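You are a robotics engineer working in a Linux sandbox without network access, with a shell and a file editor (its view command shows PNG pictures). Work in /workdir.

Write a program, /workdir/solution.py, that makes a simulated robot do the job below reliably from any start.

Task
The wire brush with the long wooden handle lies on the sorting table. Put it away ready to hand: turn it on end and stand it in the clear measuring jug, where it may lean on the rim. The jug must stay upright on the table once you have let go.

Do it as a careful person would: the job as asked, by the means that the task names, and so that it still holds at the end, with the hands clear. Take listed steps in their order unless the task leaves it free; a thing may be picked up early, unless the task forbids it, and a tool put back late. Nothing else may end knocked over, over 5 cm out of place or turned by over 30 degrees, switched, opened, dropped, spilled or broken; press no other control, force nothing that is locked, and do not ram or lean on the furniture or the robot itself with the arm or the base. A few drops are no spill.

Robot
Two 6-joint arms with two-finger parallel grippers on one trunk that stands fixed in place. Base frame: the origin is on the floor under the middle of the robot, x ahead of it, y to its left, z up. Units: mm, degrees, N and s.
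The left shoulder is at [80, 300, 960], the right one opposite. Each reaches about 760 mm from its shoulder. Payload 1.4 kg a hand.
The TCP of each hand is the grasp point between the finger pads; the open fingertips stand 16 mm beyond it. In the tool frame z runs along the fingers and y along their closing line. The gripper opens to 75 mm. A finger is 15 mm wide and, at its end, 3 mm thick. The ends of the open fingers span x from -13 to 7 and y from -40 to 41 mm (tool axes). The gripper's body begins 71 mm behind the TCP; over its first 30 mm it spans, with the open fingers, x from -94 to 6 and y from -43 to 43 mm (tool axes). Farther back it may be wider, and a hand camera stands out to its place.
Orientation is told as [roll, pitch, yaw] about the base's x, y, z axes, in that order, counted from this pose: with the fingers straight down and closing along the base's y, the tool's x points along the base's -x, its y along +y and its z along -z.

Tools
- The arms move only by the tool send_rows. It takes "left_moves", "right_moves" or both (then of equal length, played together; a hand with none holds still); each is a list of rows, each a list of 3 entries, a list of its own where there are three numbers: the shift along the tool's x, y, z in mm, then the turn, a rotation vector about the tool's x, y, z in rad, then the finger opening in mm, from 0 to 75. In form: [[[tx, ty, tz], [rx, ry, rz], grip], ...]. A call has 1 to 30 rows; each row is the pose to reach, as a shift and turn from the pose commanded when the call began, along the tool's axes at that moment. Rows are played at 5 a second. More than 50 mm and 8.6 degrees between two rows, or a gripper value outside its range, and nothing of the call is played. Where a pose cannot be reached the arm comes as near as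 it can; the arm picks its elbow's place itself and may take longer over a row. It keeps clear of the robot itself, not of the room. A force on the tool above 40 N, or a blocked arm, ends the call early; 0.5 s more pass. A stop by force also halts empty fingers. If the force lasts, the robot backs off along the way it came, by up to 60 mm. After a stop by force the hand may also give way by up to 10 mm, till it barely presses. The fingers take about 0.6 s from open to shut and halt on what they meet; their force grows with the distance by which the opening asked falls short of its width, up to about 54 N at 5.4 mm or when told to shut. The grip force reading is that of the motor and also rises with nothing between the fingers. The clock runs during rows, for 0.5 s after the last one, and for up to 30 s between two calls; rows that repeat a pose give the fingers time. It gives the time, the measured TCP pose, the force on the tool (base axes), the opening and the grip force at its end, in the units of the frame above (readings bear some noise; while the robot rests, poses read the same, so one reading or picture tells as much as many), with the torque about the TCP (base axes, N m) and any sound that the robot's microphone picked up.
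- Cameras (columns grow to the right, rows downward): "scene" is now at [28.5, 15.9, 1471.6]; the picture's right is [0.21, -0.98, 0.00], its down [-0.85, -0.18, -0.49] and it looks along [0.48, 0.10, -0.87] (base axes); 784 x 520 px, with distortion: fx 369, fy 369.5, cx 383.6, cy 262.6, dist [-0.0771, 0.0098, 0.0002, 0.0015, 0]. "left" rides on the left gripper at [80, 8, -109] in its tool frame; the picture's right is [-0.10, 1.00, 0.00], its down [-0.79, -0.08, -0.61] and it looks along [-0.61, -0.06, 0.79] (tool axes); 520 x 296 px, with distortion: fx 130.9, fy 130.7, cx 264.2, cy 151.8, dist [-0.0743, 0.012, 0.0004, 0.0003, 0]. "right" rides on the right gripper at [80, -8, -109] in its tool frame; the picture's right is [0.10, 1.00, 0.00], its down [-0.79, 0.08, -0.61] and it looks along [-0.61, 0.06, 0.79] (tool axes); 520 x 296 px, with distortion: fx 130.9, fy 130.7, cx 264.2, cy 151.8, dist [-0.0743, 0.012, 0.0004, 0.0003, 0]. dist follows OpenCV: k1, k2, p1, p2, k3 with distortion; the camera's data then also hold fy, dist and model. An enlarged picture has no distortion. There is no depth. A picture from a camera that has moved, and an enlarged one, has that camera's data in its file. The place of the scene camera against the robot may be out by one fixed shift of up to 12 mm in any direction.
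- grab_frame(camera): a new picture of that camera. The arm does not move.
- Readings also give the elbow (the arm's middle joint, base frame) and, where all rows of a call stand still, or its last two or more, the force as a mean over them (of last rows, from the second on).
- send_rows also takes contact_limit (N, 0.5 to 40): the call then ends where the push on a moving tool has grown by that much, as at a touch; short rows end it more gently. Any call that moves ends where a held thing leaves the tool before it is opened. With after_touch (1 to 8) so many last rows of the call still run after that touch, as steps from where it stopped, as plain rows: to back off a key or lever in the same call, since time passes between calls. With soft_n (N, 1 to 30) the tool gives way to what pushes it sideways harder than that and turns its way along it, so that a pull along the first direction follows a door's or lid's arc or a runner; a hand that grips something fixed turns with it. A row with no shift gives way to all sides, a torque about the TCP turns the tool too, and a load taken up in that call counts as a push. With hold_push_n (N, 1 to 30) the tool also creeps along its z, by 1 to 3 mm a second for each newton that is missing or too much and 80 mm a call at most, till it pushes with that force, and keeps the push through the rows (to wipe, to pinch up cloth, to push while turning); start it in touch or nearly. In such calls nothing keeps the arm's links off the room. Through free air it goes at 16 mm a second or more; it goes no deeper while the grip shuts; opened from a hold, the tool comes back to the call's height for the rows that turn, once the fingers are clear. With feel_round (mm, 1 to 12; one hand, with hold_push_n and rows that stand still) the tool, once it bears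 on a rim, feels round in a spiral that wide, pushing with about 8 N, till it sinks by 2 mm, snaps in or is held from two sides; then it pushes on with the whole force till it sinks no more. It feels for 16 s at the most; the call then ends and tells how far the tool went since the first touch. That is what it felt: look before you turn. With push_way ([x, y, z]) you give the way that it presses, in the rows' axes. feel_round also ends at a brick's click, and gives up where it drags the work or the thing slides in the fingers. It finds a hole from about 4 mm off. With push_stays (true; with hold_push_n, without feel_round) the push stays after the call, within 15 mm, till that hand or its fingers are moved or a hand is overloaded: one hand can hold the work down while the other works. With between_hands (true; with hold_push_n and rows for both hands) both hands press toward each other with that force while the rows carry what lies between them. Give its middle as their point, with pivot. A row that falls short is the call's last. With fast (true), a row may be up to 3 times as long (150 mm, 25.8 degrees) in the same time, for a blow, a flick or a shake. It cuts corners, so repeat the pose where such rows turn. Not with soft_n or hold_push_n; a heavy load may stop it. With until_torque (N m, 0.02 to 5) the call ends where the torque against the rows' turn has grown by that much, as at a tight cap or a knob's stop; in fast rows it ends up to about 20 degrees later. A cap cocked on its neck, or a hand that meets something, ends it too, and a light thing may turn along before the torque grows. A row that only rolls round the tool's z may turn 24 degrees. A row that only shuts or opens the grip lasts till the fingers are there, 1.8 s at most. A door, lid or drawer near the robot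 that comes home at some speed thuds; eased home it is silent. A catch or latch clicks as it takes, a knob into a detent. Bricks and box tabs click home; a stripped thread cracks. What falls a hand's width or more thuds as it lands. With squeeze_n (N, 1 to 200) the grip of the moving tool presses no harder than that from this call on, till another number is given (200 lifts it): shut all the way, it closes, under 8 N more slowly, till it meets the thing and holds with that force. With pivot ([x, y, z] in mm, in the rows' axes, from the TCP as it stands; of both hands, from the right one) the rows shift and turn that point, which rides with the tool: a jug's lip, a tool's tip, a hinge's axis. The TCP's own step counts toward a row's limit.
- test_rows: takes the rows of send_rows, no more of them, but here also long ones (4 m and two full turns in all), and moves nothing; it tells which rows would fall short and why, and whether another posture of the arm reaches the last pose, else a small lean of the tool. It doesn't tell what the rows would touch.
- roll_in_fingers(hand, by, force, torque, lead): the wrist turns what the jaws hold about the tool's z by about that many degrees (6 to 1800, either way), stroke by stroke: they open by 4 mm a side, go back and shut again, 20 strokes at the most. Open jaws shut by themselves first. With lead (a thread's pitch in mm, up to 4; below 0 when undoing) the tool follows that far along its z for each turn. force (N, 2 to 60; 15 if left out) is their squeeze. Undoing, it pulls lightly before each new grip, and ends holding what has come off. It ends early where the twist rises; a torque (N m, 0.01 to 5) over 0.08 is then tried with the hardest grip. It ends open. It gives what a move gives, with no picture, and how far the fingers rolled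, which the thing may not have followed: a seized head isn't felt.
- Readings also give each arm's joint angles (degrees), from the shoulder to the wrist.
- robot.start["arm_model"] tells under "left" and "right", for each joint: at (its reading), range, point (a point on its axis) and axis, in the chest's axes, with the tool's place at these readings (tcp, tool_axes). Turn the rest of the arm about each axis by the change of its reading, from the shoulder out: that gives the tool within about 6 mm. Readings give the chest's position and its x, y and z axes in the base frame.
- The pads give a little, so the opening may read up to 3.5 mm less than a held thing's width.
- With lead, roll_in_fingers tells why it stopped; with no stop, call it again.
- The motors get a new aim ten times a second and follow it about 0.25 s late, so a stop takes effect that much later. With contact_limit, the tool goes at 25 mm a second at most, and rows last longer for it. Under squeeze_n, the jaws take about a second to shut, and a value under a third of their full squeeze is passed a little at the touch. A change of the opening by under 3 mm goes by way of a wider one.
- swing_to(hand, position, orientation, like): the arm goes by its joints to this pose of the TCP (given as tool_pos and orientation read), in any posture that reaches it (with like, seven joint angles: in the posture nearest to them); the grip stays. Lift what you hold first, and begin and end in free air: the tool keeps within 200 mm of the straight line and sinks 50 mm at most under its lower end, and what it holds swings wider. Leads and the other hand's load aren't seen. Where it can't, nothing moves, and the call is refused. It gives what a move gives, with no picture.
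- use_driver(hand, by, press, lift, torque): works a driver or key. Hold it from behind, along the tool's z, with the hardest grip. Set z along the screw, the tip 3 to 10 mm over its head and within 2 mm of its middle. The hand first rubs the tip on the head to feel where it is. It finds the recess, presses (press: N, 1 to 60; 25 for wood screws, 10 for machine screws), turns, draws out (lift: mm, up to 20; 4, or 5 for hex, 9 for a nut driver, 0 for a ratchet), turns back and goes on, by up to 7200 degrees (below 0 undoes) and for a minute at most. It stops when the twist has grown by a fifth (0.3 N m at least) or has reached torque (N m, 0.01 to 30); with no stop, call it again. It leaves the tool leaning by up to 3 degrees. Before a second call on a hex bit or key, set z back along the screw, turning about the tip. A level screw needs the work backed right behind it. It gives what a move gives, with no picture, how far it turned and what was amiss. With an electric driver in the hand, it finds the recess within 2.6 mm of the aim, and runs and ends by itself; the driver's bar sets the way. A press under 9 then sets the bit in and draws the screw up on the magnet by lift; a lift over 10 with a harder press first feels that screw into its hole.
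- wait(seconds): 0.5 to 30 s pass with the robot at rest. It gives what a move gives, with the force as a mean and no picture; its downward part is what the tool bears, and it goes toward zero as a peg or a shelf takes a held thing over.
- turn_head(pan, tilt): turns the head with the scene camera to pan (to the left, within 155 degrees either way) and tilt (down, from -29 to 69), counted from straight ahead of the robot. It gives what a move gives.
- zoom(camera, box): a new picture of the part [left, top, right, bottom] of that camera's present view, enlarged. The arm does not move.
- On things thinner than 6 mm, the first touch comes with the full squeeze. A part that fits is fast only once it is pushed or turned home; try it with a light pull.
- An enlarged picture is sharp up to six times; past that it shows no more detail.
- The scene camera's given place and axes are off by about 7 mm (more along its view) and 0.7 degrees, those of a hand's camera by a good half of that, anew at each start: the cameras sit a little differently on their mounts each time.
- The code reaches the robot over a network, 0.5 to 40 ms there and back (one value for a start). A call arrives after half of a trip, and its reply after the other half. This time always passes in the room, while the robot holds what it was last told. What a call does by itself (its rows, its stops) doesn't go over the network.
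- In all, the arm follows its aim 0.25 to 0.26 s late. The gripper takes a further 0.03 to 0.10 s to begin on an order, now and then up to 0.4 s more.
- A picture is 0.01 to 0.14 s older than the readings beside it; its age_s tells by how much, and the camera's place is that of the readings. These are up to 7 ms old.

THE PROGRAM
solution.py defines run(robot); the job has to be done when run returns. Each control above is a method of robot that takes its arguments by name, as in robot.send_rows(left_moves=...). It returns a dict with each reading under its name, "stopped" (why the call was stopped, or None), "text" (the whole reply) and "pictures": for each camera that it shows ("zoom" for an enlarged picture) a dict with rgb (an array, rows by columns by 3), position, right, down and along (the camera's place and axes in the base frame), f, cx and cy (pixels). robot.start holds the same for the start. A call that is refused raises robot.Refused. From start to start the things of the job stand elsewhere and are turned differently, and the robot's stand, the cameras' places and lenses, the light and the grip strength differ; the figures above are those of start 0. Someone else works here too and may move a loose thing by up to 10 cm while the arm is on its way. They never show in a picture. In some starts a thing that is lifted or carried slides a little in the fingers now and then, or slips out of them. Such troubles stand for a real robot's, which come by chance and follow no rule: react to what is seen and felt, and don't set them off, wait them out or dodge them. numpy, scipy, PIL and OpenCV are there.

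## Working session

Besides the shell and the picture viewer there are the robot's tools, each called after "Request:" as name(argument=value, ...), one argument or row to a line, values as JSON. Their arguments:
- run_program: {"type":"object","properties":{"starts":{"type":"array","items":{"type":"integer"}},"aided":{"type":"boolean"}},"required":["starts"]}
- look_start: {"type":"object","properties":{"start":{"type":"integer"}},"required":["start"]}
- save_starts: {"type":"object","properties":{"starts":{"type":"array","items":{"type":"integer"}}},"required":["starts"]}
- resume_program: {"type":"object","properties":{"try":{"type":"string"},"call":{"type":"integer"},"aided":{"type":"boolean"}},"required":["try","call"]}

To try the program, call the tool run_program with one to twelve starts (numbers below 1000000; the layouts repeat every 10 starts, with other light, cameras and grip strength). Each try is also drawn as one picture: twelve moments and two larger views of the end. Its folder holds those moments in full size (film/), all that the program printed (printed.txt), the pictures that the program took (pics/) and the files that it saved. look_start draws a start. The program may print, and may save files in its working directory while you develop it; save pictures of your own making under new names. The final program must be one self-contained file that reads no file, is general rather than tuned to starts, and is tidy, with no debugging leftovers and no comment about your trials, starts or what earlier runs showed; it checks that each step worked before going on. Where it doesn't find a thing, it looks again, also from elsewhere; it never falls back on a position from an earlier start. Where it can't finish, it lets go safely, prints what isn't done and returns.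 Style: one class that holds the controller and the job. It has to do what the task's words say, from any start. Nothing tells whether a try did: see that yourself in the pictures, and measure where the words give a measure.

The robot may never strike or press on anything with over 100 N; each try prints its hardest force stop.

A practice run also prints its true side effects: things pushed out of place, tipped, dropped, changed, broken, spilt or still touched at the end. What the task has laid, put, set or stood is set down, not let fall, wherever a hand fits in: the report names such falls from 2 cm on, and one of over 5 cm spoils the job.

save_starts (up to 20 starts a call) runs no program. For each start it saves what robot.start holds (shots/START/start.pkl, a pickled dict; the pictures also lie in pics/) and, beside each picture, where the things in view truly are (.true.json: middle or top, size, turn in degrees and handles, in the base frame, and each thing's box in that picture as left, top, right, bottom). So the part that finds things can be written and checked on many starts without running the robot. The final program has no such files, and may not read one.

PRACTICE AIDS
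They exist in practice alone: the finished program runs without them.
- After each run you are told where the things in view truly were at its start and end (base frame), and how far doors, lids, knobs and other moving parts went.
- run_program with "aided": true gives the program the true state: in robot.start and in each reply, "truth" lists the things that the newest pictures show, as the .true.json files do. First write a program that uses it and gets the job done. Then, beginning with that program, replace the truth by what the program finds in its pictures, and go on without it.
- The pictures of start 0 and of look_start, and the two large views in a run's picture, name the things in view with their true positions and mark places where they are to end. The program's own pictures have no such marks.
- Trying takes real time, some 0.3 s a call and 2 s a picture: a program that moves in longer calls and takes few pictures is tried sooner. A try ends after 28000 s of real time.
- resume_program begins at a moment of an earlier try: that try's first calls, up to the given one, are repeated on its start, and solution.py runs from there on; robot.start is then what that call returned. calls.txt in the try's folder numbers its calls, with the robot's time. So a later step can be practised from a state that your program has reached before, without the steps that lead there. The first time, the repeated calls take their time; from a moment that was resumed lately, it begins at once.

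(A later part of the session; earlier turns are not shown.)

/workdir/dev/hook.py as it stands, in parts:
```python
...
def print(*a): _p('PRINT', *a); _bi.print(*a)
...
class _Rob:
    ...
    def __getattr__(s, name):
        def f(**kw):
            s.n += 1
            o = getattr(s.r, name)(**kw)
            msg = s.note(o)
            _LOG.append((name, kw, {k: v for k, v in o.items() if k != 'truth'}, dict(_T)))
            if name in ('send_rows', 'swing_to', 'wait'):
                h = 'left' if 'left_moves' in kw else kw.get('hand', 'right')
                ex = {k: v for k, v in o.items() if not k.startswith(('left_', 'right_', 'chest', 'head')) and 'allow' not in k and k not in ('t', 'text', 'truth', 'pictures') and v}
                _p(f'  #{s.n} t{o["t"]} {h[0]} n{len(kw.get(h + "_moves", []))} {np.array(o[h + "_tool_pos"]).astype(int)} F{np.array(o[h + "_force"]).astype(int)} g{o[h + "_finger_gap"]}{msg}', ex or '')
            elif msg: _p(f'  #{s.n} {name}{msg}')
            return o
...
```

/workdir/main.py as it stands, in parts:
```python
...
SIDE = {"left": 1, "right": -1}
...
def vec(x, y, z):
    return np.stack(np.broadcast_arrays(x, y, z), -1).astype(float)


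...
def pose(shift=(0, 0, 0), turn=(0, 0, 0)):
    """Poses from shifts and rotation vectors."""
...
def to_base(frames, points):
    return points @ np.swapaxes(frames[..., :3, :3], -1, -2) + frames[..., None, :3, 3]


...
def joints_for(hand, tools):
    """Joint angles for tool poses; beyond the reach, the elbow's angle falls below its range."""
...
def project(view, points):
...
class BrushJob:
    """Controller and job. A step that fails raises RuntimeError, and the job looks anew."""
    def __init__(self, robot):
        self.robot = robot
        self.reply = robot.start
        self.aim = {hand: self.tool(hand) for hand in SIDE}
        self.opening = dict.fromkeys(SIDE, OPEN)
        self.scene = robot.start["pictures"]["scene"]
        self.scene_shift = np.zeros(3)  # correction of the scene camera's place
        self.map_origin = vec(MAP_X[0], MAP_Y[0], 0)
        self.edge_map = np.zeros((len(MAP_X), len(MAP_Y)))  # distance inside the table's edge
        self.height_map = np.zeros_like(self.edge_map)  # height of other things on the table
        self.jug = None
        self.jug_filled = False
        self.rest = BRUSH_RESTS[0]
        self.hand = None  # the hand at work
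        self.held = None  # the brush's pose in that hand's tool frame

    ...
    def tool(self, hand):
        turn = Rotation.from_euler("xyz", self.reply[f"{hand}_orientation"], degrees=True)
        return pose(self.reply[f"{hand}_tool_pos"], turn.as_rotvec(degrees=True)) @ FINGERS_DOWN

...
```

```bash
cd /workdir && cat runs/005_start20/log.txt | cut -c1-230; cat runs/005_start21/log.txt | cut -c1-230
```

```text
  #1 t3.2 l n12 [ 290  479 1029] F[4 3 1] g64.1 
  #2 t6.5 r n12 [ 291 -479 1029] F[ 3 -3  3] g64.1 
survey
find_jug #5 (0.3s) err [-2.5 -8.2] yaw 0 [(0.71, 0.71, 1.0)]
find_lying_brush #6 (0.9s) [ 706.4 -148.5] -5 err c [-4.6 -9.5  0. ] h [ -5.4 -10.1   0. ] (33.0, 0.0) [0.88, 0.56, 0.55, 0.48]
choose_grasp #6 (0.7s) right at [-40.   0.  -4.] z [ 6.4  0.  -7.7] x [-7.7  0.  -6.4] serves False q [ 16.8  72.4  49.1  20.5 -13.7  16.9] room [21.5 30.8]
pick
  #7 t15.3 r n23 [ 667 -144  908] F[-12  -4  -2] g64.1 
track_jug #8 (0.1s) True [490.2 -25.3] err [-1.9 -7.3] yaw 1 [(0.68, 0.68, 1.0), (0.68, 0.68, 1.0), (0.24, 0.24, 1.0)]
brush_below #9 (0.1s) err c [-38.8  27.6  -4.1] h [-39.   21.2  -0. ] [(0.53, 0.58, 0.66)]
  #10 t17.0 r n4 [ 627 -114  885] F[13  4  0] g64.1 
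  #11 t18.8 r n6 [ 637 -108  823] F[1 0 1] g64.1 
  #12 t19.7 r n2 [ 631 -110  804] F[-8 -3  2] g64.1 BRUSH [ 651 -176  740] y-3 t0 z720 
  #13 grab_frame BRUSH [ 645 -180  740] y-3 t0 z720
brush_below #13 (0.1s) err c [15.9  7.1  3.9] h [15.9  6.   3.6] [(0.69, 0.76, 0.75)]
PRINT Setback: the brush is no longer where it was.
  #14 t21.2 r n4 [ 626 -111  830] F[ 7  3 -3] g64.1 BRUSH [ 637 -185  740] y-3 t0 z720 
  #15 t27.2 r n25 [ 293 -482 1030] F[ 3 -2  1] g64.1 
survey
find_jug #17 (0.4s) err [-2.5 -8.1] yaw 0 [(0.72, 0.72, 1.0)]
find_standing_brush #18 (0.4s) err c [-89.8 151.7 113.4] h [ 11.3 153.3 173.1] 0.14
find_lying_brush #19 (1.1s) [ 631.5 -194.4] -3 err c [-5.5 -9.4  0. ] h [-5.4 -9.6  0. ] (33.0, 0.0) [0.9, 0.59, 0.58, 0.54]
choose_grasp #19 (0.8s) right at [40.  0. -4.] z [ 6.4  0.  -7.7] x [-7.7  0.  -6.4] serves False q [11.3 69.3 55.6 15.9 -9.1 11. ] room [73.7 30.8]
pick
  #20 t35.6 r n22 [ 672 -198  905] F[-11  -2  -1] g64.1 
track_jug #21 (0.1s) True [490.  -25.6] err [-2.  -7.6] yaw 1 [(0.69, 0.69, 1.0), (0.69, 0.69, 1.0), (0.32, 0.31, 0.93)]
brush_below #22 (0.1s) err c [ 7.2  6.1 10.8] h [6.8 4.3 8.3] [(0.6, 0.72, 0.57)]
  #23 t36.9 r n2 [ 676 -186  893] F[-1  0  1] g64.1 {'right hand out of reach, approached as far as the arm can': 'row 2 (row 2: the arm is stretched; short by 5.0 mm and 0.0 degrees)'}
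  #24 t38.9 r n7 [ 688 -179  814] F[0 0 0] g64.1 
  #25 t39.6 r n1 [ 683 -179  802] F[-8 -2  1] g64.1 
brush_below #26 (0.1s) err c [3.3 4.1 5.5] h [2.9 2.1 2.9] [(0.66, 0.75, 0.68)]
  #27 t41.1 r n4 [ 682 -181  759] F[2 0 2] g64.1 
  #28 t41.9 r n1 [ 680 -180  751] F[-1  0  2] g64.1 
  #29 t43.4 r n3 [ 680 -181  749] F[4 0 0] g29.2 BRUSH [ 638 -180  740] y-1 t0 z720 
  #30 t45.0 r n5 [ 675 -181  807] F[ 0  0 -1] g0.0 BRUSH [ 632 -185  740] y1 t0 z720 
PRINT Setback: the brush slipped out of the fingers.
  #31 t45.8 r n4 [ 675 -181  810] F[0 0 1] g0.0 {'stopped': 'stopped in row 2 (right hand): the held thing left the tool; the commanded pose is now the measured one', 'stopped in row 2 (right hand)': 'the held thing left the tool;
PRINT Setback: the right arm was stopped: stopped in row 2 (right hand): the held thing left the tool; the commanded pose is now the measured one.
  #32 t47.2 r n4 [ 676 -181  849] F[-7 -1  0] g0.0 
  #33 t52.7 r n23 [ 291 -482 1029] F[ 3 -1  0] g64.1 
survey
find_jug #35 (0.3s) err [-2.6 -8.2] yaw 0 [(0.72, 0.72, 1.0)]
find_standing_brush #36 (0.4s) err c [-98.1 143.6 113.5] h [ -2.6 138.5 174.9] 0.12
find_lying_brush #37 (0.9s) [ 626.1 -195.5] 1 err c [ -5.9 -10.5   0. ] h [ -5.9 -10.3   0. ] (33.0, 0.0) [0.9, 0.6, 0.58, 0.55]
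choose_grasp #37 (0.7s) right at [40.  0. -4.] z [ 6.4  0.  -7.7] x [-7.7  0.  -6.4] serves False q [11.1 67.5 59.4 13.6 -6.7  8.1] room [79.1 30.8]
pick
  #38 t60.7 r n22 [ 663 -196  901] F[-15  -3  -2] g64.1 
track_jug #39 (0.1s) True [489.9 -25.3] err [-2.1 -7.3] yaw 1 [(0.69, 0.69, 1.0), (0.69, 0.69, 1.0), (0.32, 0.31, 0.97)]
brush_below #40 (0.1s) err c [ 4.9  5.1 10.2] h [4.5 3.3 7.8] [(0.6, 0.71, 0.57)]
  #41 t62.1 r n2 [ 679 -179  904] F[-11  -3  -2] g64.1 
  #42 t64.2 r n8 [ 669 -182  786] F[0 0 0] g64.1 
  #43 t65.2 r n2 [ 674 -178  797] F[-1  0 -2] g64.1 
  #44 t65.9 r n1 [ 677 -176  807] F[11  2 -2] g64.1 
brush_below #45 (0.1s) err c [4.7 3.4 7.6] h [4.3 1.7 4.8] [(0.65, 0.75, 0.66)]
  #46 t67.7 r n5 [ 681 -176  773] F[-3 -1  2] g64.1 
  #47 t68.6 r n2 [ 674 -180  750] F[-12  -3   2] g64.1 
  #48 t70.1 r n3 [ 674 -181  750] F[0 1 2] g29.5 BRUSH [ 632 -181  740] y2 t0 z720 
  #49 t71.7 r n5 [ 664 -184  794] F[-1  1 -3] g29.5 BRUSH [ 621 -184  785] y2 t3 z758 
lay_down
  #50 t74.8 r n26 [673 -87 959] F[4 1 1] g0.0 BRUSH [663 -56 738] y24 t178 z715 {'stopped': 'stopped in row 10 (right hand): the held thing left the tool; the commanded pose is now the measured one', 'stopped in row 10 (right hand
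PRINT Setback: the brush slipped out of the fingers.
  #51 t80.8 r n25 [ 289 -482 1029] F[2 0 0] g64.4 
survey
find_jug #53 (0.3s) err [-2.5 -8.2] yaw 0 [(0.66, 0.66, 1.0)]
find_standing_brush #54 (0.4s) err c [-133.7   12.2  116.7] h [-48.3  36.7 203.8] 0.21
find_lying_brush #55 (1.1s) [658.8 -68. ] 24 err c [ -4.2 -12.    2. ] h [ -3.5 -11.2   1. ] (7.0, 180.0) [0.94, 0.69, 0.64, 0.53]
choose_grasp #55 (1.2s) right at [-40.   0.   9.] z [ 5.   0.  -8.7] x [-8.7  0.  -5. ] serves False q [20.7 75.4 42.2 32.4  1.7 -3. ] room [19.1 16.6]
pick
  #56 t90.3 r n25 [611 -94 876] F[10  4  0] g64.4 
track_jug #57 (0.1s) True [489.5 -26.2] err [-2.5 -8.2] yaw 0 [(0.61, 0.61, 1.0), (0.61, 0.61, 1.0), (0.25, 0.25, 1.0)]
brush_below #58 (0.1s) err c [10.3 12.8 16.9] h [11.6 12.6 15.2] [(0.81, 0.67, 1.0)]
  #59 t91.7 r n3 [611 -88 877] F[-20  -7  -4] g64.4 {'right hand out of reach, approached as far as the arm can': "row 2 (row 2: the arm can't take that pose from this posture; short by 11.0 mm and 0.0 degrees)"}
  #60 t92.8 r n7 [586 -99 827] F[-13  -4  -5] g64.4 JUG [490  -3 792] y84 t0 z720 {'stopped': 'stopped in row 2 (right hand): the force on the tool passed its limit at 40 N (the readings are from after the stop); the commanded pos
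PRINT Setback: the right hand was stopped: stopped in row 2 (right hand): the force on the tool passed its limit at 40 N (the readings are from after the stop); the commanded pose is now the measured one.
  #61 t94.0 r n3 [585 -98 858] F[12  4  0] g64.4 {'stops so far': '1, the hardest at 40 N'}
  #62 t99.5 r n23 [ 293 -478 1020] F[ 5 -3  2] g64.4 {'stops so far': '1, the hardest at 40 N'}
survey
find_jug #64 (0.3s) err [-3.8 -8. ] yaw -2 [(0.6, 0.6, 1.0)]
find_standing_brush #65 (0.4s) err c [-136.1   11.3  116.5] h [-49.6  35.4 203.4] 0.21
find_lying_brush #66 (1.0s) [659.5 -67.9] 24 err c [ -3.5 -11.9   2. ] h [ -2.9 -11.    1. ] (7.0, 180.0) [0.95, 0.67, 0.66, 0.51]
choose_grasp #66 (1.0s) right at [-40.   0.   9.] z [ 5.   0.  -8.7] x [-8.7  0.  -5. ] serves False q [20.7 75.7 41.6 32.7  1.7 -3. ] room [21.7 16.6]
pick
  #67 t108.3 r n24 [617 -86 902] F[-5 -2 -1] g64.4 {'stops so far': '1, the hardest at 40 N'}
track_jug #68 (0.1s) True [485.5 -26.1] err [-3.  -9.1] yaw 18 [(0.57, 0.57, 1.0), (0.57, 0.57, 1.0), (0.27, 0.24, 0.66)]
brush_below #69 (0.1s) err c [16.  15.3 15.7] h [17.  15.1 15.7] [(0.76, 0.63, 0.91)]
  #70 t109.5 r n3 [619 -83 898] F[-16  -6  -4] g64.4 {'right hand out of reach, approached as far as the arm can': 'row 1 (row 1: the arm is stretched; short by 4.0 mm and 0.0 degrees)', 'stops so far': '1, the hardest at 40 N'}
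  #71 t110.5 r n8 [606 -82 850] F[11  5 -1] g64.4 {'stopped': 'stopped in row 3 (right hand): the force on the tool passed its limit at 40 N (the readings are from after the stop); the commanded pose is now the measured one', 'rig
PRINT Setback: the right hand was stopped: stopped in row 3 (right hand): the force on the tool passed its limit at 40 N (the readings are from after the stop); the commanded pose is now the measured one.
  #72 t116.4 r n25 [ 289 -483 1029] F[ 0 -1  0] g64.4 {'stops so far': '2, the hardest at 40 N'}
survey
find_jug #74 (0.3s) err [-3.4 -7.6] yaw -2 [(0.58, 0.58, 1.0)]
find_standing_brush #75 (0.4s) err c [-135.    11.6  115.8] h [-46.9  37.6 202.5] 0.20
find_lying_brush #76 (1.0s) [658.9 -68. ] 24 err c [ -4.1 -12.    2. ] h [ -3.4 -11.1   1. ] (7.0, 180.0) [0.95, 0.67, 0.66, 0.52]
choose_grasp #76 (1.1s) right at [-40.   0.   9.] z [ 5.   0.  -8.7] x [-8.7  0.  -5. ] serves False q [20.7 75.4 42.2 32.5  1.7 -3. ] room [21.9 16.6]
pick
  #77 t125.2 r n25 [616 -89 907] F[3 1 0] g64.4 {'stops so far': '2, the hardest at 40 N'}
track_jug #78 (0.1s) True [485.9 -25.8] err [-2.6 -8.9] yaw 18 [(0.58, 0.58, 1.0), (0.58, 0.58, 1.0), (0.29, 0.29, 1.0)]
brush_below #79 (0.1s) err c [15.  15.9 10.9] h [15.9 15.9 10.7] [(0.76, 0.63, 0.91)]
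  #80 t126.3 r n3 [623 -82 918] F[-6 -4  0] g64.4 {'right hand out of reach, approached as far as the arm can': "row 1 (row 1: the arm can't take that pose from this posture; short by 5.0 mm and 0.0 degrees)", 'stops so far': '2, 
  #81 t127.7 r n9 [593 -90 835] F[-1  0 -3] g64.4 {'stopped': 'stopped in row 3 (right hand): the force on the tool passed its limit at 40 N (the readings are from after the stop); the commanded pose is now the measured one', 'sto
PRINT Setback: the right hand was stopped: stopped in row 3 (right hand): the force on the tool passed its limit at 40 N (the readings are from after the stop); the commanded pose is now the measured one.
  #82 t128.9 r n3 [600 -88 874] F[5 1 1] g64.4 {'stops so far': '3, the hardest at 40 N'}
  #83 t134.6 r n24 [ 292 -481 1025] F[ 4 -1  3] g64.4 {'stops so far': '3, the hardest at 40 N'}
survey
find_jug #85 (0.3s) err [-3.6 -7.8] yaw -1 [(0.59, 0.59, 1.0)]
find_standing_brush #86 (0.3s) err c [-136.8   11.3  116.2] h [-50.   36.4 203.2] 0.20
find_lying_brush #87 (0.9s) [659.5 -67.8] 24 err c [ -3.5 -11.8   2. ] h [ -2.8 -10.8   1. ] (7.0, 180.0) [0.96, 0.67, 0.66, 0.51]
choose_grasp #87 (1.2s) right at [-40.   0.   9.] z [ 5.   0.  -8.7] x [-8.7  0.  -5. ] serves False q [20.7 75.7 41.5 32.8  1.7 -2.9] room [21.4 16.6]
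pick
  #88 t143.3 r n24 [615 -90 900] F[-5 -1 -1] g64.4 {'stops so far': '3, the hardest at 40 N'}
track_jug #89 (0.1s) True [485.8 -26. ] err [-2.7 -9.1] yaw 18 [(0.57, 0.57, 1.0), (0.57, 0.57, 1.0), (0.28, 0.28, 0.98)]
brush_below #90 (0.1s) err c [12.6 14.  14. ] h [13.5 13.7 14.3] [(0.77, 0.64, 0.93)]
  #91 t144.4 r n3 [624 -83 918] F[-10  -5  -2] g64.4 {'right hand out of reach, approached as far as the arm can': "row 1 (row 1: the arm can't take that pose from this posture; short by 6.0 mm and 0.0 degrees)", 'stops so far': '
  #92 t145.4 r n9 [606 -86 848] F[11  4 -2] g64.4 {'stopped': 'stopped in row 3 (right hand): the force on the tool passed its limit at 40 N (the readings are from after the stop); the commanded pose is now the measured one', 'sto
PRINT Setback: the right hand was stopped: stopped in row 3 (right hand): the force on the tool passed its limit at 40 N (the readings are from after the stop); the commanded pose is now the measured one.
  #93 t151.4 r n25 [ 293 -482 1029] F[ 4 -3  2] g64.4 {'stops so far': '4, the hardest at 40 N'}
survey
find_jug #95 (0.3s) err [-3.6 -7.8] yaw -2 [(0.6, 0.6, 1.0)]
find_standing_brush #96 (0.4s) err c [-135.5   12.7  115.9] h [-47.7  38.7 202.7] 0.20
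find_lying_brush #97 (1.0s) [658.9 -68. ] 24 err c [ -4.1 -12.    2. ] h [ -3.4 -11.1   1. ] (7.0, 180.0) [0.95, 0.67, 0.66, 0.53]
choose_grasp #97 (1.2s) right at [-40.   0.   9.] z [ 5.   0.  -8.7] x [-8.7  0.  -5. ] serves False q [20.7 75.4 42.1 32.5  1.7 -3. ] room [21.8 16.6]
pick
  #98 t160.3 r n24 [616 -87 905] F[-12  -4  -3] g64.4 {'stops so far': '4, the hardest at 40 N'}
track_jug #99 (0.1s) True [486. -26.] err [-2.6 -9.1] yaw 18 [(0.56, 0.56, 1.0), (0.56, 0.56, 1.0), (0.28, 0.28, 0.98)]
brush_below #100 (0.1s) err c [13.7 15.4 13.4] h [14.8 15.  13.1] [(0.76, 0.63, 0.91)]
  #101 t161.4 r n3 [608 -86 879] F[-25 -10  -7] g64.4 {'right hand out of reach, approached as far as the arm can': "row 1 (row 1: the arm can't take that pose from this posture; short by 5.0 mm and 0.0 degrees)", 'stops so far': 
  #102 t162.3 r n8 [605 -87 869] F[2 0 0] g64.4 {'stopped': 'stopped in row 2 (right hand): the force on the tool passed its limit at 40 N (the readings are from after the stop); the commanded pose is now the measured one', 'stops
PRINT Setback: the right hand was stopped: stopped in row 2 (right hand): the force on the tool passed its limit at 40 N (the readings are from after the stop); the commanded pose is now the measured one.
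PRINT Not done: the brush does not stand in the jug.
  #1 t3.2 l n12 [ 293  481 1027] F[2 1 1] g64.1 
  #2 t6.4 r n12 [ 292 -479 1029] F[ 4 -1  2] g64.1 
survey
find_jug #5 (0.3s) err [-14.7  -1.6] yaw -18 [(0.54, 0.54, 1.0)]
find_lying_brush #6 (0.9s) [ 538.9 -165.4] 52 err c [-16.1  -3.4   0. ] h [-15.4  -3.8   0. ] (33.0, 0.0) [0.96, 0.86, 0.77, 0.67]
choose_grasp #6 (0.2s) right at [-85.   0.  -4.] z [ 5.   0.  -8.7] x [-8.7  0.  -5. ] serves True q [  4.7  40.6 107.5  10.3  21.4 -42.7] room [37.4 29.6]
pick
  #7 t13.3 r n16 [ 483 -234  900] F[-8  0  0] g64.1 
track_jug #8 (0.1s) True [417.2 -42.6] err [-13.4  -2.9] yaw 2 [(0.57, 0.57, 1.0), (0.57, 0.57, 1.0), (0.26, 0.26, 1.0)]
brush_below #9 (0.1s) err c [ 5.3 -8.   9.6] h [ 4.2 -7.   9.1] [(0.61, 0.61, 1.0)]
  #10 t14.5 r n2 [ 503 -233  901] F[-9  0 -1] g64.1 
  #11 t16.4 r n7 [ 510 -233  808] F[0 0 2] g64.1 BRUSH [ 595 -207  740] y51 t0 z720 
  #12 t17.1 r n1 [ 503 -235  801] F[2 0 1] g64.1 
brush_below #13 (0.1s) err c [ 1.5 -8.2  2.9] h [ 1.4 -7.7  4.3] [(0.72, 0.8, 0.68)]
PRINT Setback: the brush is no longer where it was.
  #14 t18.6 r n4 [ 498 -236  837] F[ 0  0 -2] g64.1 
  #15 t22.8 r n16 [ 293 -481 1029] F[ 2 -1  1] g64.1 
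survey
find_jug #17 (0.3s) err [-13.3  -3.1] yaw 1 [(0.71, 0.71, 1.0)]
find_standing_brush #18 (0.4s) err c [-173.7  112.8  113.8] h [-104.2  164.8  174.5] 0.28
find_lying_brush #19 (1.1s) [ 577.5 -211.1] 52 err c [-17.5  -4.1   0. ] h [-15.9  -5.3   0. ] (33.0, 0.0) [0.98, 0.89, 0.83, 0.68]
choose_grasp #19 (0.2s) right at [-70.   0.  -4.] z [ 5.   0.  -8.7] x [-8.7  0.  -5. ] serves True q [ -0.3  48.9  90.9  20.9  23.4 -48.6] room [94.8 29.6]
pick
  #20 t29.1 r n16 [ 533 -269  903] F[0 0 1] g64.1 
track_jug #21 (0.1s) True [417.4 -42.5] err [-13.2  -2.7] yaw 1 [(0.69, 0.69, 1.0), (0.68, 0.68, 1.0), (0.2, 0.2, 1.0)]
brush_below #22 (0.1s) err c [  4.6 -10.9  10.4] h [  4.3 -10.5  10.7] [(0.68, 0.68, 1.0)]
  #23 t30.3 r n2 [ 554 -272  901] F[-9  1 -1] g64.1 
  #24 t32.2 r n7 [ 558 -271  809] F[0 0 2] g64.1 
  #25 t33.0 r n1 [ 554 -270  802] F[0 0 1] g64.1 
brush_below #26 (0.2s) err c [-0.4 -8.9  4.6] h [-0.9 -8.5  4.4] [(0.76, 0.77, 1.0)]
  #27 t34.5 r n4 [ 551 -269  750] F[ 3 -1  0] g64.1 
  #28 t36.0 r n3 [ 549 -270  749] F[-1  0  1] g20.2 BRUSH [ 599 -210  740] y51 t1 z720 
  #29 t37.5 r n5 [ 538 -271  805] F[-5  1 -2] g20.2 BRUSH [ 587 -211  792] y51 t4 z766 
stand_in_jug
  #30 t43.8 r n26 [ 422  -50 1123] F[ 5 -1  0] g20.2 BRUSH [ 423  -53 1041] y-153 t88 z907 
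  #31 t44.5 r n1 [ 417  -50 1117] F[6 0 1] g20.2 BRUSH [ 419  -54 1035] y-151 t88 z901 
track_jug #32 (0.1s) True [416.9 -42.5] err [-13.8  -2.8] yaw 0 [(0.63, 0.63, 1.0), (0.63, 0.63, 1.0), (0.27, 0.27, 1.0)]
brush_in_hand #32 (0.1s) err c [-14.3   1.4  10.6] h [-17.5   1.2  11. ] [(1.04, 0.93, 0.75)] nominal err c [-2.6 12.  12.3] h [-8.1  9.8 12.4]
  #33 t45.7 r n2 [ 421  -41 1123] F[-5  0 -3] g20.2 BRUSH [ 428  -43 1041] y-90 t90 z908 
track_jug #34 (0.1s) True [417.4 -42.8] err [-13.3  -3. ] yaw 1 [(0.64, 0.64, 1.0), (0.64, 0.64, 1.0), (0.25, 0.25, 1.0)]
brush_in_hand #34 (0.1s) err c [-14.8   1.7  11.2] h [-19.    1.4  11.3] [(1.02, 0.91, 0.75)] nominal err c [-3.5 12.1 12.6] h [-9.3  9.6 12.2]
  #35 t49.1 r n13 [422 -40 956] F[1 0 0] g20.2 BRUSH [430 -42 874] y-28 t90 z741 
  #36 t51.9 r n12 [422 -39 938] F[0 0 0] g20.2 BRUSH [431 -37 857] y56 t92 z723 {'stopped': "stopped in row 11 (right hand): the force on the tool changed by as much as was asked; the commanded pose now lies on the row's line, as 
  #37 t53.2 r n3 [421 -39 938] F[2 0 0] g64.1 BRUSH [416 -33 856] y5 t89 z722 
  #38 t55.1 r n7 [422 -73 966] F[ 0  0 -2] g64.1 BRUSH [398 -42 854] y17 t90 z722 
  #39 t56.8 r n6 [ 427  -72 1077] F[ 0  0 -1] g64.1 BRUSH [390 -47 852] y20 t91 z721 
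  #40 t61.9 r n21 [ 293 -478 1038] F[ 5 -1  3] g64.1 
survey
find_jug #44 (0.6s) err [-13.1  -3.8] yaw 2 [(0.62, 0.62, 1.0), (0.41, 0.41, 1.0), (0.31, 0.31, 1.0)]
find_standing_brush #45 (0.4s) err c [-10.1  -1.8  -4.3] h [-6.9 -2.5 -3.6] 0.85
PRINT Done: the brush stands in the upright jug.
```

View /workdir/runs/005_start20/film.png

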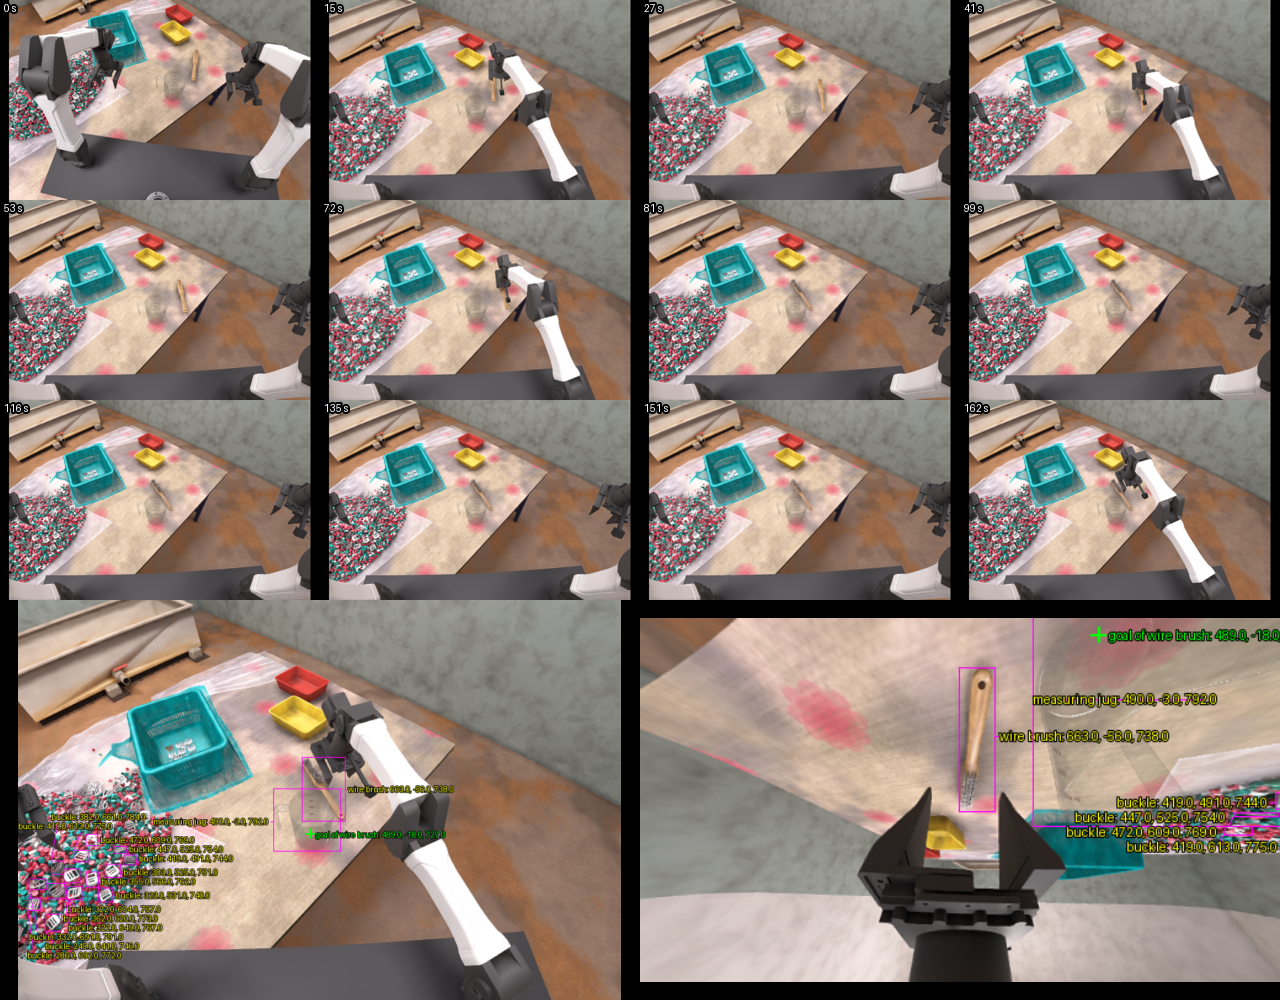

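```bash
cd /workdir
cat > dev/rec.py <<'E'
import sys; sys.path.insert(0,'/workdir')
from main import *
import main, pickle
np.set_printoptions(precision=1,suppress=True,linewidth=190)
def load(d): return pickle.load(open(f'/workdir/runs/{d}/log.pkl','rb'))
def true_brush(T):
    b=T.get('wire brush')
    if not b: return None
    c=np.array(b['centre']); h=np.array(b['handles'][0])
    return c,h,b
def draw(view,F,img,col):
    st=np.linspace(-125,125,26); hw=np.interp(st,[-115,-9,16],[12,10,15])
    P=np.vstack([vec(st,hw,0),vec(st,-hw,0)[::-1]])
    s=img.shape[1]/view['rgb'].shape[1]
    cv2.polylines(img,[np.int32(project(view,to_base(F,P))*s)],True,col,1)
class Replay:
    Refused=KeyError
    def __init__(s,L,rec): s.calls=L['calls'][rec['calls'][0]:rec['calls'][1]]; s.start=L['start']; s.i=0
    def __getattr__(s,n):
        def f(**k):
            c=s.calls[min(s.i,len(s.calls)-1)]; s.i+=1; return c[2]
        return f
def job_at(L,rec):
    J=BrushJob(Replay(L,rec)); J.__dict__.update(rec['state']); return J
E
cat > dev/v_below.py <<'E'
from rec import *
ims=[]
for d in sys.argv[1:]:
    L=load(d)
    for r in L['rec']:
        if r['name']=='brush_below':
            h=r['args'][0]; p=L['calls'][r['calls'][0]][2]['pictures'][h]
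            im=p['rgb'].copy()
            draw(p,r['args'][1],im,(0,0,255))
            if r['out'] is not None: draw(p,r['out'],im,(0,255,0))
            cv2.putText(im,f'{d} #{r["calls"][1]}',(130,15),0,.45,(255,255,0)); ims.append(im[:,110:410])
while len(ims)%5: ims.append(0*ims[0])
cv2.imwrite('/tmp/v.png',np.vstack([np.hstack(ims[i:i+5]) for i in range(0,len(ims),5)])[...,::-1])
E
cd dev && python v_below.py 005_start20 005_start24 && python - <<'E'
from rec import *
L=load('005_start20')
for i,(n,k,o,T) in enumerate(L['calls']):
    if n=='send_rows' and 'right_moves' in k and (norm(o['right_force'])>11 or o['stopped']): print(i+1,np.array(o['right_joint angles']),o['right_force'],bool(o['stopped']))
print(L['calls'][59][2]['text'])
print(L['calls'][49][2]['text'][:400])
E
cut -c1-200 ../runs/005_start24/log.txt
```

```text
7 [ 16.8  65.4   0.   27.   48.2 103.5  16.8] [-12.7, -4.7, -2.5] False
10 [ 21.   57.    0.   46.4  41.8 105.9  20.3] [13.1, 4.9, 0.0] False
20 [10.9 60.4  0.  37.1 42.7 98.7 10.6] [-11.5, -2.7, -1.9] False
31 [12.4 67.9  0.  43.2 31.3 98.6 10.3] [-0.1, 0.0, 1.0] True
38 [11.  56.8  0.  44.9 38.7 96.8  7.9] [-15.2, -3.3, -2.6] False
41 [12.3 65.5  0.  27.9 46.2 97.3  8.8] [-11.3, -3.3, -2.1] False
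44 [12.5 66.1  0.  48.3 25.7 96.4  7.9] [11.4, 2.9, -2.5] False
47 [12.1 70.5  0.  53.  16.9 96.4  7.9] [-12.8, -3.2, 2.6] False
50 [20.  55.5  0.  40.8 32.  96.   7.9] [4.3, 1.6, 1.0] True
56 [20.3 65.6  0.  29.3 55.9 88.6 -2.5] [10.3, 4.9, 0.9] False
59 [20.8 69.2  0.  21.9 59.9 88.7 -2.4] [-20.1, -7.9, -4.0] False
60 [20.6 71.4  0.  26.9 61.4 88.4 -2.4] [-13.9, -4.5, -5.7] True
61 [20.7 66.2  0.  30.5 60.8 88.6 -2.4] [12.2, 4.8, 0.4] False
70 [21.1 67.2  0.  22.2 58.  88.8 -2.8] [-16.4, -6.2, -4.5] False
71 [21.6 70.5  0.  24.9 57.7 88.9 -2.8] [11.4, 5.2, -1.9] True
81 [21.1 71.4  0.  25.5 60.4 88.2 -2.7] [-1.0, -0.2, -3.7] True
91 [20.7 65.8  0.  21.4 57.7 88.3 -2.7] [-10.6, -5.5, -2.2] False
92 [21.1 70.3  0.  25.7 57.4 88.3 -2.7] [11.9, 4.0, -2.6] True
98 [20.7 62.7  0.  29.6 54.8 88.5 -2.6] [-12.3, -4.9, -3.1] False
101 [21.1 69.1  0.  21.6 60.8 88.5 -2.6] [-25.9, -10.4, -7.5] False
102 [21.1 68.9  0.  23.8 60.  88.4 -2.6] [2.3, 0.2, 0.1] True
t: 92.8
left_tool_pos: [289.2, 479.6, 1029.5]
left_orientation: [0.2, -19.9, 37.8]
left_force: [-0.1, 0.1, -0.4]
left_ft_torque: [-0.01, 0.01, -0.03]
left_finger_gap: 64.1
left_gripper_force: 0.1
left_joint angles: [-38.0, -3.7, 0.0, 96.7, 67.1, 90.1, -0.2]
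left_elbow: [62.0, 302.1, 1223.0]
right_tool_pos: [586.5, -99.6, 827.1]
right_orientation: [0.7, -20.3, 23.1]
right_force: [-13.9, -4.5, -5.7]
right_ft_torque: [-0.03, 0.07, -0.05]
right_finger_gap: 64.4
right_gripper_force: 0.1
right_joint angles: [20.6, 71.4, 0.0, 26.9, 61.4, 88.4, -2.4]
right_elbow: [312.9, -205.0, 1043.9]
right joints allow a turn about the tool's z of: [120.0, -110.0]
chest position: [0.0, -0.0, 959.9]
chest axes: [[1.0, 0.0, 0.0], [0.0, 1.0, 0.0], [0.0, 0.0, 1.0]]
head pan, tilt: [-3.0, 53.1]
stops so far: 1, the hardest at 40 N
stopped in row 2 (right hand): the force on the tool passed its limit at 40 N (the readings are from after the stop); the commanded pose is now the measured one
t: 74.8
left_tool_pos: [289.2, 479.5, 1029.5]
left_orientation: [0.2, -19.9, 37.8]
left_force: [-0.5, 0.9, -0.3]
left_ft_torque: [0.01, 0.03, 0.01]
left_finger_gap: 64.1
left_gripper_force: 0.0
left_joint angles: [-38.0, -3.7, 0.0, 96.7, 67.1, 90.1, -0.1]
left_elbow: [62.0, 302.1, 1223.0]
right_tool_pos: [673.6, -87.9, 959.6]
right_orientation: [4.1, -51.9, 7.2]
right_force: [4.3, 1.6, 1.0]
right_
  #1 t3.2 l n12 [ 293  481 1028] F[ 1 -1 -1] g64.0 
  #2 t6.4 r n12 [ 290 -479 1027] F[ 0  1 -2] g64.0 
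survey
find_jug #5 (0.3s) err [12.8 -6.2] yaw -29 [(0.57, 0.57, 1.0)]
find_lying_brush #6 (1.0s) [623.3 -98.6] -139 err c [13.3 -7.6  0. ] h [13.6 -8.6  0. ] (33.0, 0.0) [0.95, 0.77, 0.68, 0.62]
choose_grasp #6 (0.7s) right at [-40.   0.  -4.] z [-6.4  0.  -7.7] x [ 7.7 -0.  -6.4] serves False q [ 18.5  76.6  40.5  25.1  14.3 -17.7] room [128.4  30.8]
pick
  #7 t15.7 r n25 [643 -78 902] F[1 0 1] g64.0 
track_jug #8 (0.1s) True [461.1  80.8] err [12.9 -6.2] yaw 1 [(0.68, 0.68, 1.0), (0.67, 0.67, 1.0), (0.25, 0.25, 1.0)]
brush_below #9 (0.1s) err c [-0.5  6.1  2.1] h [0.5 4.6 0.1] [(0.63, 0.77, 0.55)]
  #10 t17.1 r n2 [623 -64 878] F[ 1  0 -2] g64.0 
  #11 t18.9 r n6 [644 -57 830] F[-13  -6   1] g64.0 
  #12 t19.8 r n2 [638 -59 801] F[-4 -1  1] g64.0 BRUSH [648 -38 740] y-138 t0 z720 
  #13 grab_frame BRUSH [650 -36 740] y-138 t0 z720
brush_below #13 (0.1s) err c [-3.7 -6.5 -0.2] h [-1.8 -7.6 -2.7] [(0.75, 0.79, 0.89)]
PRINT Setback: the brush is no longer where it was.
  #14 t21.3 r n4 [634 -61 827] F[ 1  0 -2] g64.0 BRUSH [664 -17 740] y-138 t0 z720 
  #15 t27.5 r n26 [ 294 -480 1029] F[1 1 0] g64.0 
survey
find_jug #17 (0.4s) err [13.2 -6.3] yaw 1 [(0.7, 0.7, 1.0)]
find_standing_brush #18 (0.4s) err c [-148.8   94.1   99.6] h [-174.5    5.9  147.6] 0.15
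find_lying_brush #19 (1.1s) [678.  -23.7] -139 err c [14.  -6.7  0. ] h [15.  -8.5  0. ] (33.0, 0.0) [0.95, 0.79, 0.65, 0.62]
choose_grasp #19 (0.8s) right at [100.   0.  -4.] z [-7.7  0.  -6.4] x [ 6.4 -0.  -7.7] serves False q [ 17.2  57.5  86.2 -11.1  18.3 -16.1] room [92.9 17.5]
pick
  #20 t36.0 r n23 [599 -93 898] F[-6 -1  0] g64.0 
track_jug #21 (0.1s) True [461.   80.6] err [12.8 -6.4] yaw 1 [(0.67, 0.67, 1.0), (0.67, 0.67, 1.0), (0.25, 0.25, 1.0)]
brush_below #22 (0.1s) err c [-8.6 -3.9  0.4] h [-7.1 -5.5 -2.6] [(0.69, 0.72, 0.89)]
  #23 t37.3 r n2 [580 -88 889] F[7 1 0] g64.0 
  #24 t39.3 r n7 [583 -85 821] F[0 0 2] g64.0 
  #25 t40.3 r n2 [579 -86 803] F[-4 -1  2] g64.0 
brush_below #26 (0.1s) err c [-0.4 -3.9 -7.1] h [  1.4  -5.8 -10.2] [(0.63, 0.63, 1.0)]
  #27 t42.0 r n5 [583 -85 742] F[-9 -3  4] g64.0 
  #28 t42.7 r n1 [590 -85 748] F[-2 -1  1] g64.0 
  #29 t44.0 r n3 [591 -85 748] F[-2  0  2] g29.6 BRUSH [664 -16 740] y-138 t0 z720 
  #30 t45.6 r n5 [580 -89 797] F[-1  0 -3] g29.6 BRUSH [652 -21 781] y-138 t4 z753 
lay_down
  #31 t52.0 r n26 [289 105 816] F[0 0 0] g29.2 BRUSH [288 211 795] y-90 t6 z762 
  #32 t53.3 r n4 [288 108 774] F[0 0 2] g29.2 BRUSH [288 213 752] y-90 t6 z720 
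  #33 t54.1 r n1 [289 110 759] F[0 0 2] g29.2 BRUSH [289 216 740] y-90 t5 z709 
  #34 t55.4 r n4 [294 117 755] F[-1 -2  2] g29.2 BRUSH [293 223 741] y-90 t4 z715 
  #35 t56.7 r n3 [293 116 752] F[-1  0  2] g64.4 BRUSH [293 222 740] y-90 t0 z720 
  #36 t58.6 r n6 [290 111 836] F[ 0  0 -4] g64.4 
  #37 t62.9 r n17 [ 477 -145 1041] F[-2  0 -3] g64.4 
  #38 t66.6 r n16 [ 290 -477 1024] F[ 0  0 -5] g64.4 
survey
find_jug #40 (0.3s) err [12.7 -5.9] yaw -38 [(0.58, 0.58, 1.0)]
find_standing_brush #41 (0.4s) err c [ 218.4 -115.   113.9] h [ 237.3 -176.9  174.3] 0.13
find_lying_brush #42 (1.1s) [305.2 216.6] -90 err c [12.2 -5.4  0. ] h [12.2 -5.4  0. ] (33.0, 0.0) [0.77, 0.56, 0.53, 0.5]
choose_grasp #42 (0.2s) left at [-70.   0.  -4.] z [ 1.7  0.  -9.8] x [ 9.8 -0.   1.7] serves True q [ 13.5  25.1 139.4  17.8  -9.7 -76.4] room [128.8  26.6]
pick
  #43 t72.2 l n12 [306 288 900] F[1 1 1] g64.0 
track_jug #44 (0.2s) True [460.9  80.7] err [12.7 -6.3] yaw 0 [(0.67, 0.67, 1.0), (0.67, 0.67, 1.0), (0.27, 0.27, 1.0)]
brush_below #45 (0.2s) err c [-0.5 -4.5  7.4] h [-0.1 -4.6  7.6] [(0.63, 0.66, 0.84)]
  #46 t73.4 l n1 [292 287 898] F[5 0 1] g64.0 
  #47 t75.3 l n7 [294 288 806] F[0 0 1] g64.0 
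brush_below #48 (0.2s) err c [-2.8  4.   1. ] h [-2.4  4.2 -0.1] [(0.68, 0.76, 0.75)]
  #49 t77.0 l n5 [291 294 749] F[ 0 -1  2] g64.0 
  #50 t79.0 l n3 [290 294 748] F[ 0 -1  1] g20.7 
  #51 t80.5 l n5 [285 294 817] F[ 0  0 -3] g20.7 BRUSH [287 223 808] y-90 t1 z787 
stand_in_jug
  #52 t86.4 l n24 [ 451   87 1119] F[ 0  0 -1] g20.7 BRUSH [ 451   85 1041] y164 t85 z906 
  #53 t87.1 l n1 [ 456   83 1124] F[2 0 2] g20.7 BRUSH [ 462   81 1047] y173 t89 z913 
  #54 zoom BRUSH [ 462   81 1046] y172 t89 z913
track_jug #54 (0.1s) True [460.9  80.6] err [12.7 -6.4] yaw 0 [(0.62, 0.62, 1.0), (0.61, 0.61, 1.0), (0.34, 0.34, 1.0)]
brush_in_hand #54 (0.1s) err c [ 7.6 -8.4  8.7] h [ 6.2 -6.5  7.6] [(0.87, 0.85, 0.73)] nominal err c [ 3.  -3.   8.9] h [ 0.3 -2.   7.6]
  #55 t88.2 l n1 [ 451   87 1108] F[ 1 -1 -2] g20.7 BRUSH [ 454   83 1029] y155 t87 z895 
track_jug #56 (0.1s) True [460.8  80.7] err [12.6 -6.3] yaw 0 [(0.65, 0.65, 1.0), (0.65, 0.65, 1.0), (0.34, 0.34, 1.0)]
brush_in_hand #56 (0.1s) err c [ 8.2 -8.   7.5] h [ 6.2 -6.5  6.8] [(0.85, 0.83, 0.73)] nominal err c [ 3.9 -0.4  8.9] h [0.9 0.4 8. ]
  #57 t91.5 l n12 [449  88 962] F[0 1 1] g20.7 BRUSH [454  86 884] y156 t88 z751 
  #58 t94.7 l n13 [455  86 933] F[0 0 4] g20.7 BRUSH [466  80 857] y-27 t92 z724 
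  #59 t96.6 l n3 [456  86 933] F[0 0 0] g64.4 BRUSH [477  73 856] y145 t87 z722 
  #60 t98.3 l n6 [420 111 943] F[ 3 -2 -3] g64.4 
  #61 t100.3 l n7 [ 420  112 1046] F[ 0  0 -3] g64.4 
  #62 t105.5 l n21 [ 289  477 1028] F[-2 -2 -3] g64.4 
survey
find_jug #65 (0.5s) err [12. -6.] yaw 3 [(0.58, 0.58, 1.0), (0.31, 0.31, 1.0)]
find_standing_brush #66 (0.5s) err c [17.5 -8.3 -1.2] h [17.8 -5.4 -1.8] 0.98
PRINT Done: the brush stands in the upright jug.
```

View /tmp/v.png

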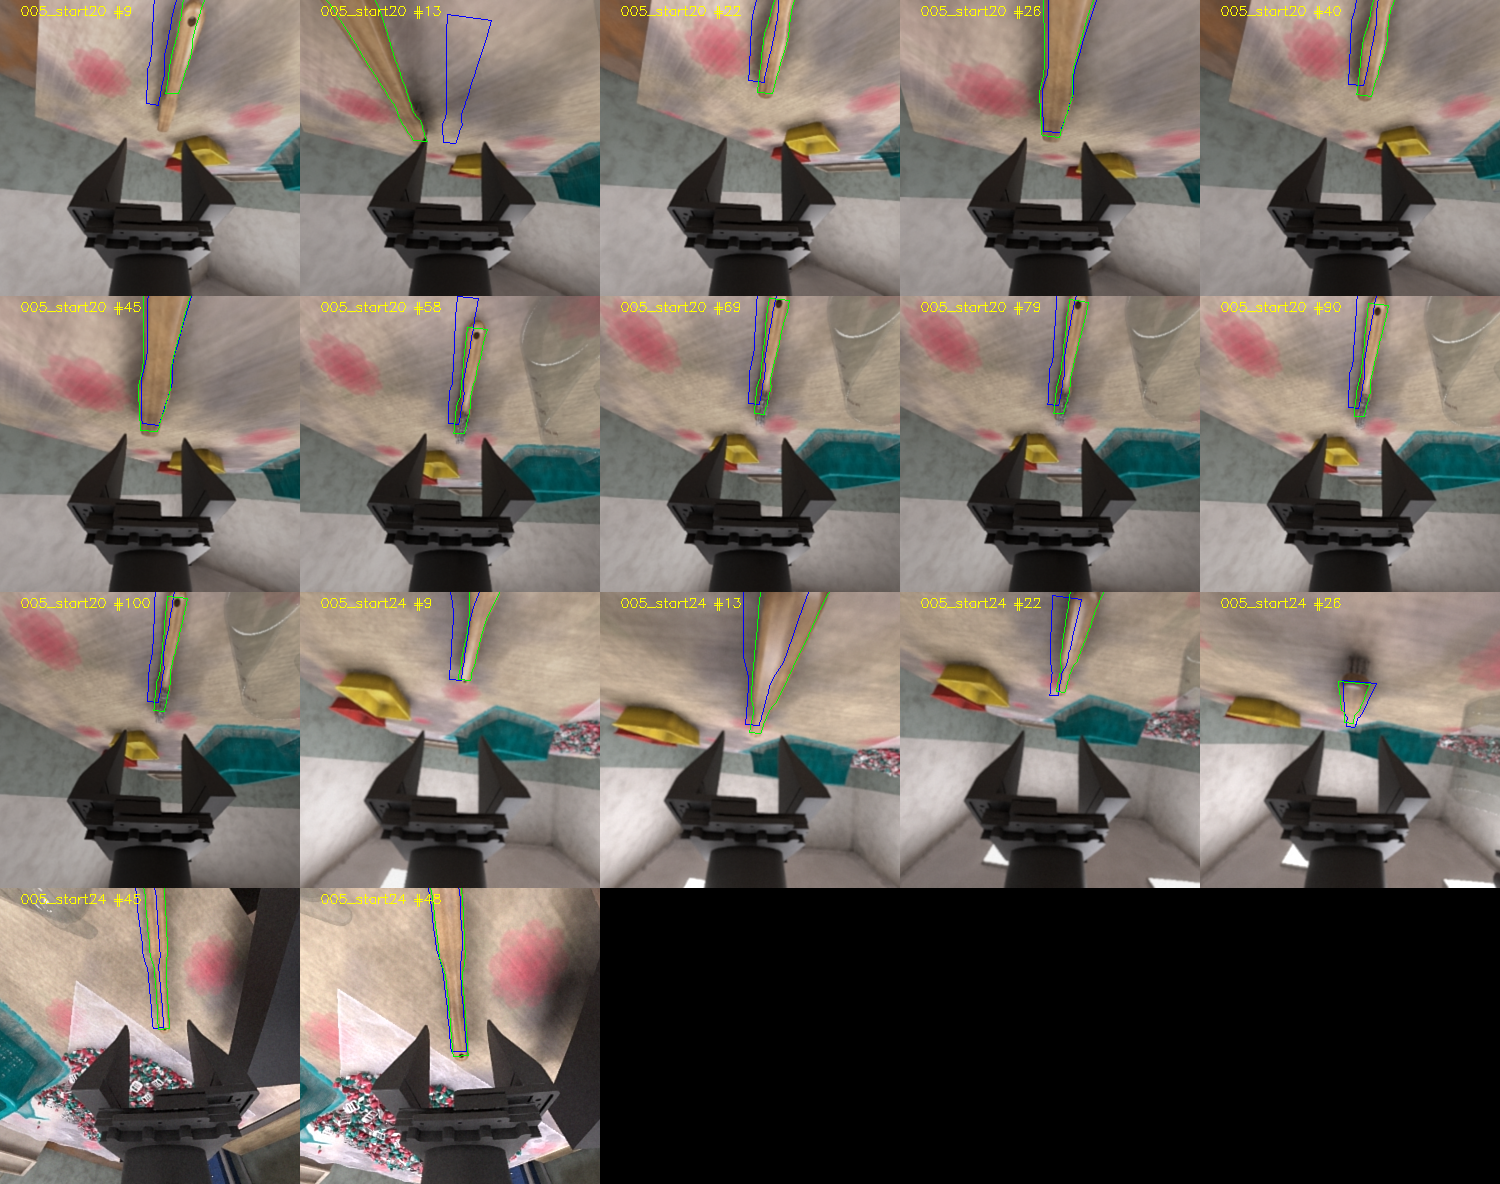

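```bash
cd /workdir/dev && cat > lag.py <<'E'
from rec import *
import glob
D=[]
for f in sorted(glob.glob('/workdir/runs/'+sys.argv[1]+'*')):
    L=load(f.split('/')[-1])
    class R: start=L['start']
    J=BrushJob(R); aim=dict(J.aim); prevq={h:joints_for(h,J.tool(h)) for h in SIDE}
    for n,k,o,T in L['calls']:
        if n!='send_rows': continue
        h='left' if 'left_moves' in k else 'right'; m=k[h+'_moves']; J.reply=o
        P=aim[h]@pose([[0,0,0]]+[r[0] for r in m],np.degrees([[0,0,0]]+[r[1] for r in m]))
        qa=joints_for(h,P); q=joints_for(h,J.tool(h))
        aim[h]=J.tool(h) if o['stopped'] else P[-1]
        if not o['stopped'] and qa[-1][2]>30: D.append((qa[-1]-q,qa[-1]-qa[max(0,len(qa)-6)],q-prevq[h],q,f[-2:]+h[0]))
        prevq[h]=q
lag=np.array([d[0] for d in D]); dq=np.array([d[1] for d in D]); mv=np.array([d[2] for d in D]); tag=np.array([d[4] for d in D])
np.set_printoptions(precision=2)
for t in sorted(set(tag)):
  if (tag==t).sum()>8:
    print(t,end=' ')
    for j in range(6):
        for s in (1,-1):
            m=(tag==t)&(s*dq[:,j]>2)&(s*mv[:,j]>.5)
            print(f'{lag[m,j].mean():5.2f}±{lag[m,j].std():.2f}' if m.any() else '    -     ',end=' ')
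        print('|',end='')
    print()
import matplotlib; matplotlib.use('Agg'); import matplotlib.pyplot as plt
fig,ax=plt.subplots(2,3,figsize=(13,7))
for j,a in enumerate(ax.flat): a.plot(np.clip(dq[:,j],-8,8),lag[:,j],'.'); a.grid()
plt.savefig('/tmp/v.png',dpi=70)
E
python lag.py 005
```

```text
20r  0.22±0.12  0.80±0.98 | 0.95±0.88  0.01±1.05 |-1.05±1.87 -1.69±1.28 | 1.12±0.98  0.24±1.11 | 0.43±0.03 -0.56±0.00 | 0.24±0.00 -0.10±0.25 |
21r  0.21±0.04 -0.61±0.45 | 0.58±0.23 -0.94±0.38 | 0.85±1.01 -0.40±0.53 | 0.00±0.58 -0.39±0.30 | 0.26±0.08  0.66±0.87 | 0.33±0.23 -0.53±0.29 |
23r  0.21±0.07 -0.23±0.14 | 0.32±0.28 -0.82±0.41 | 0.44±0.15 -0.52±0.29 | 0.05±0.74 -1.13±1.01 | 0.35±0.14 -0.22±0.01 | 0.36±0.33 -0.16±0.26 |
24l  0.37±0.19 -0.18±0.01 | 0.65±0.35 -0.58±0.21 | 0.08±0.21 -0.79±0.19 | 0.68±0.22 -0.99±1.11 | 0.31±0.00 -0.19±0.00 | 0.57±0.24 -0.36±0.00 |
24r  0.22±0.08 -0.30±0.07 | 0.72±0.30 -0.84±0.52 | 0.06±0.47 -0.93±0.22 | 0.18±0.44 -0.59±0.84 | 0.45±0.00 -0.19±0.04 | 0.13±0.07 -0.26±0.00 |Traceback (most recent call last):
  File "/workdir/dev/lag.py", line 27, in <module>
    import matplotlib; matplotlib.use('Agg'); import matplotlib.pyplot as plt
    ^^^^^^^^^^^^^^^^^
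ModuleNotFoundError: No module named 'matplotlib'
```

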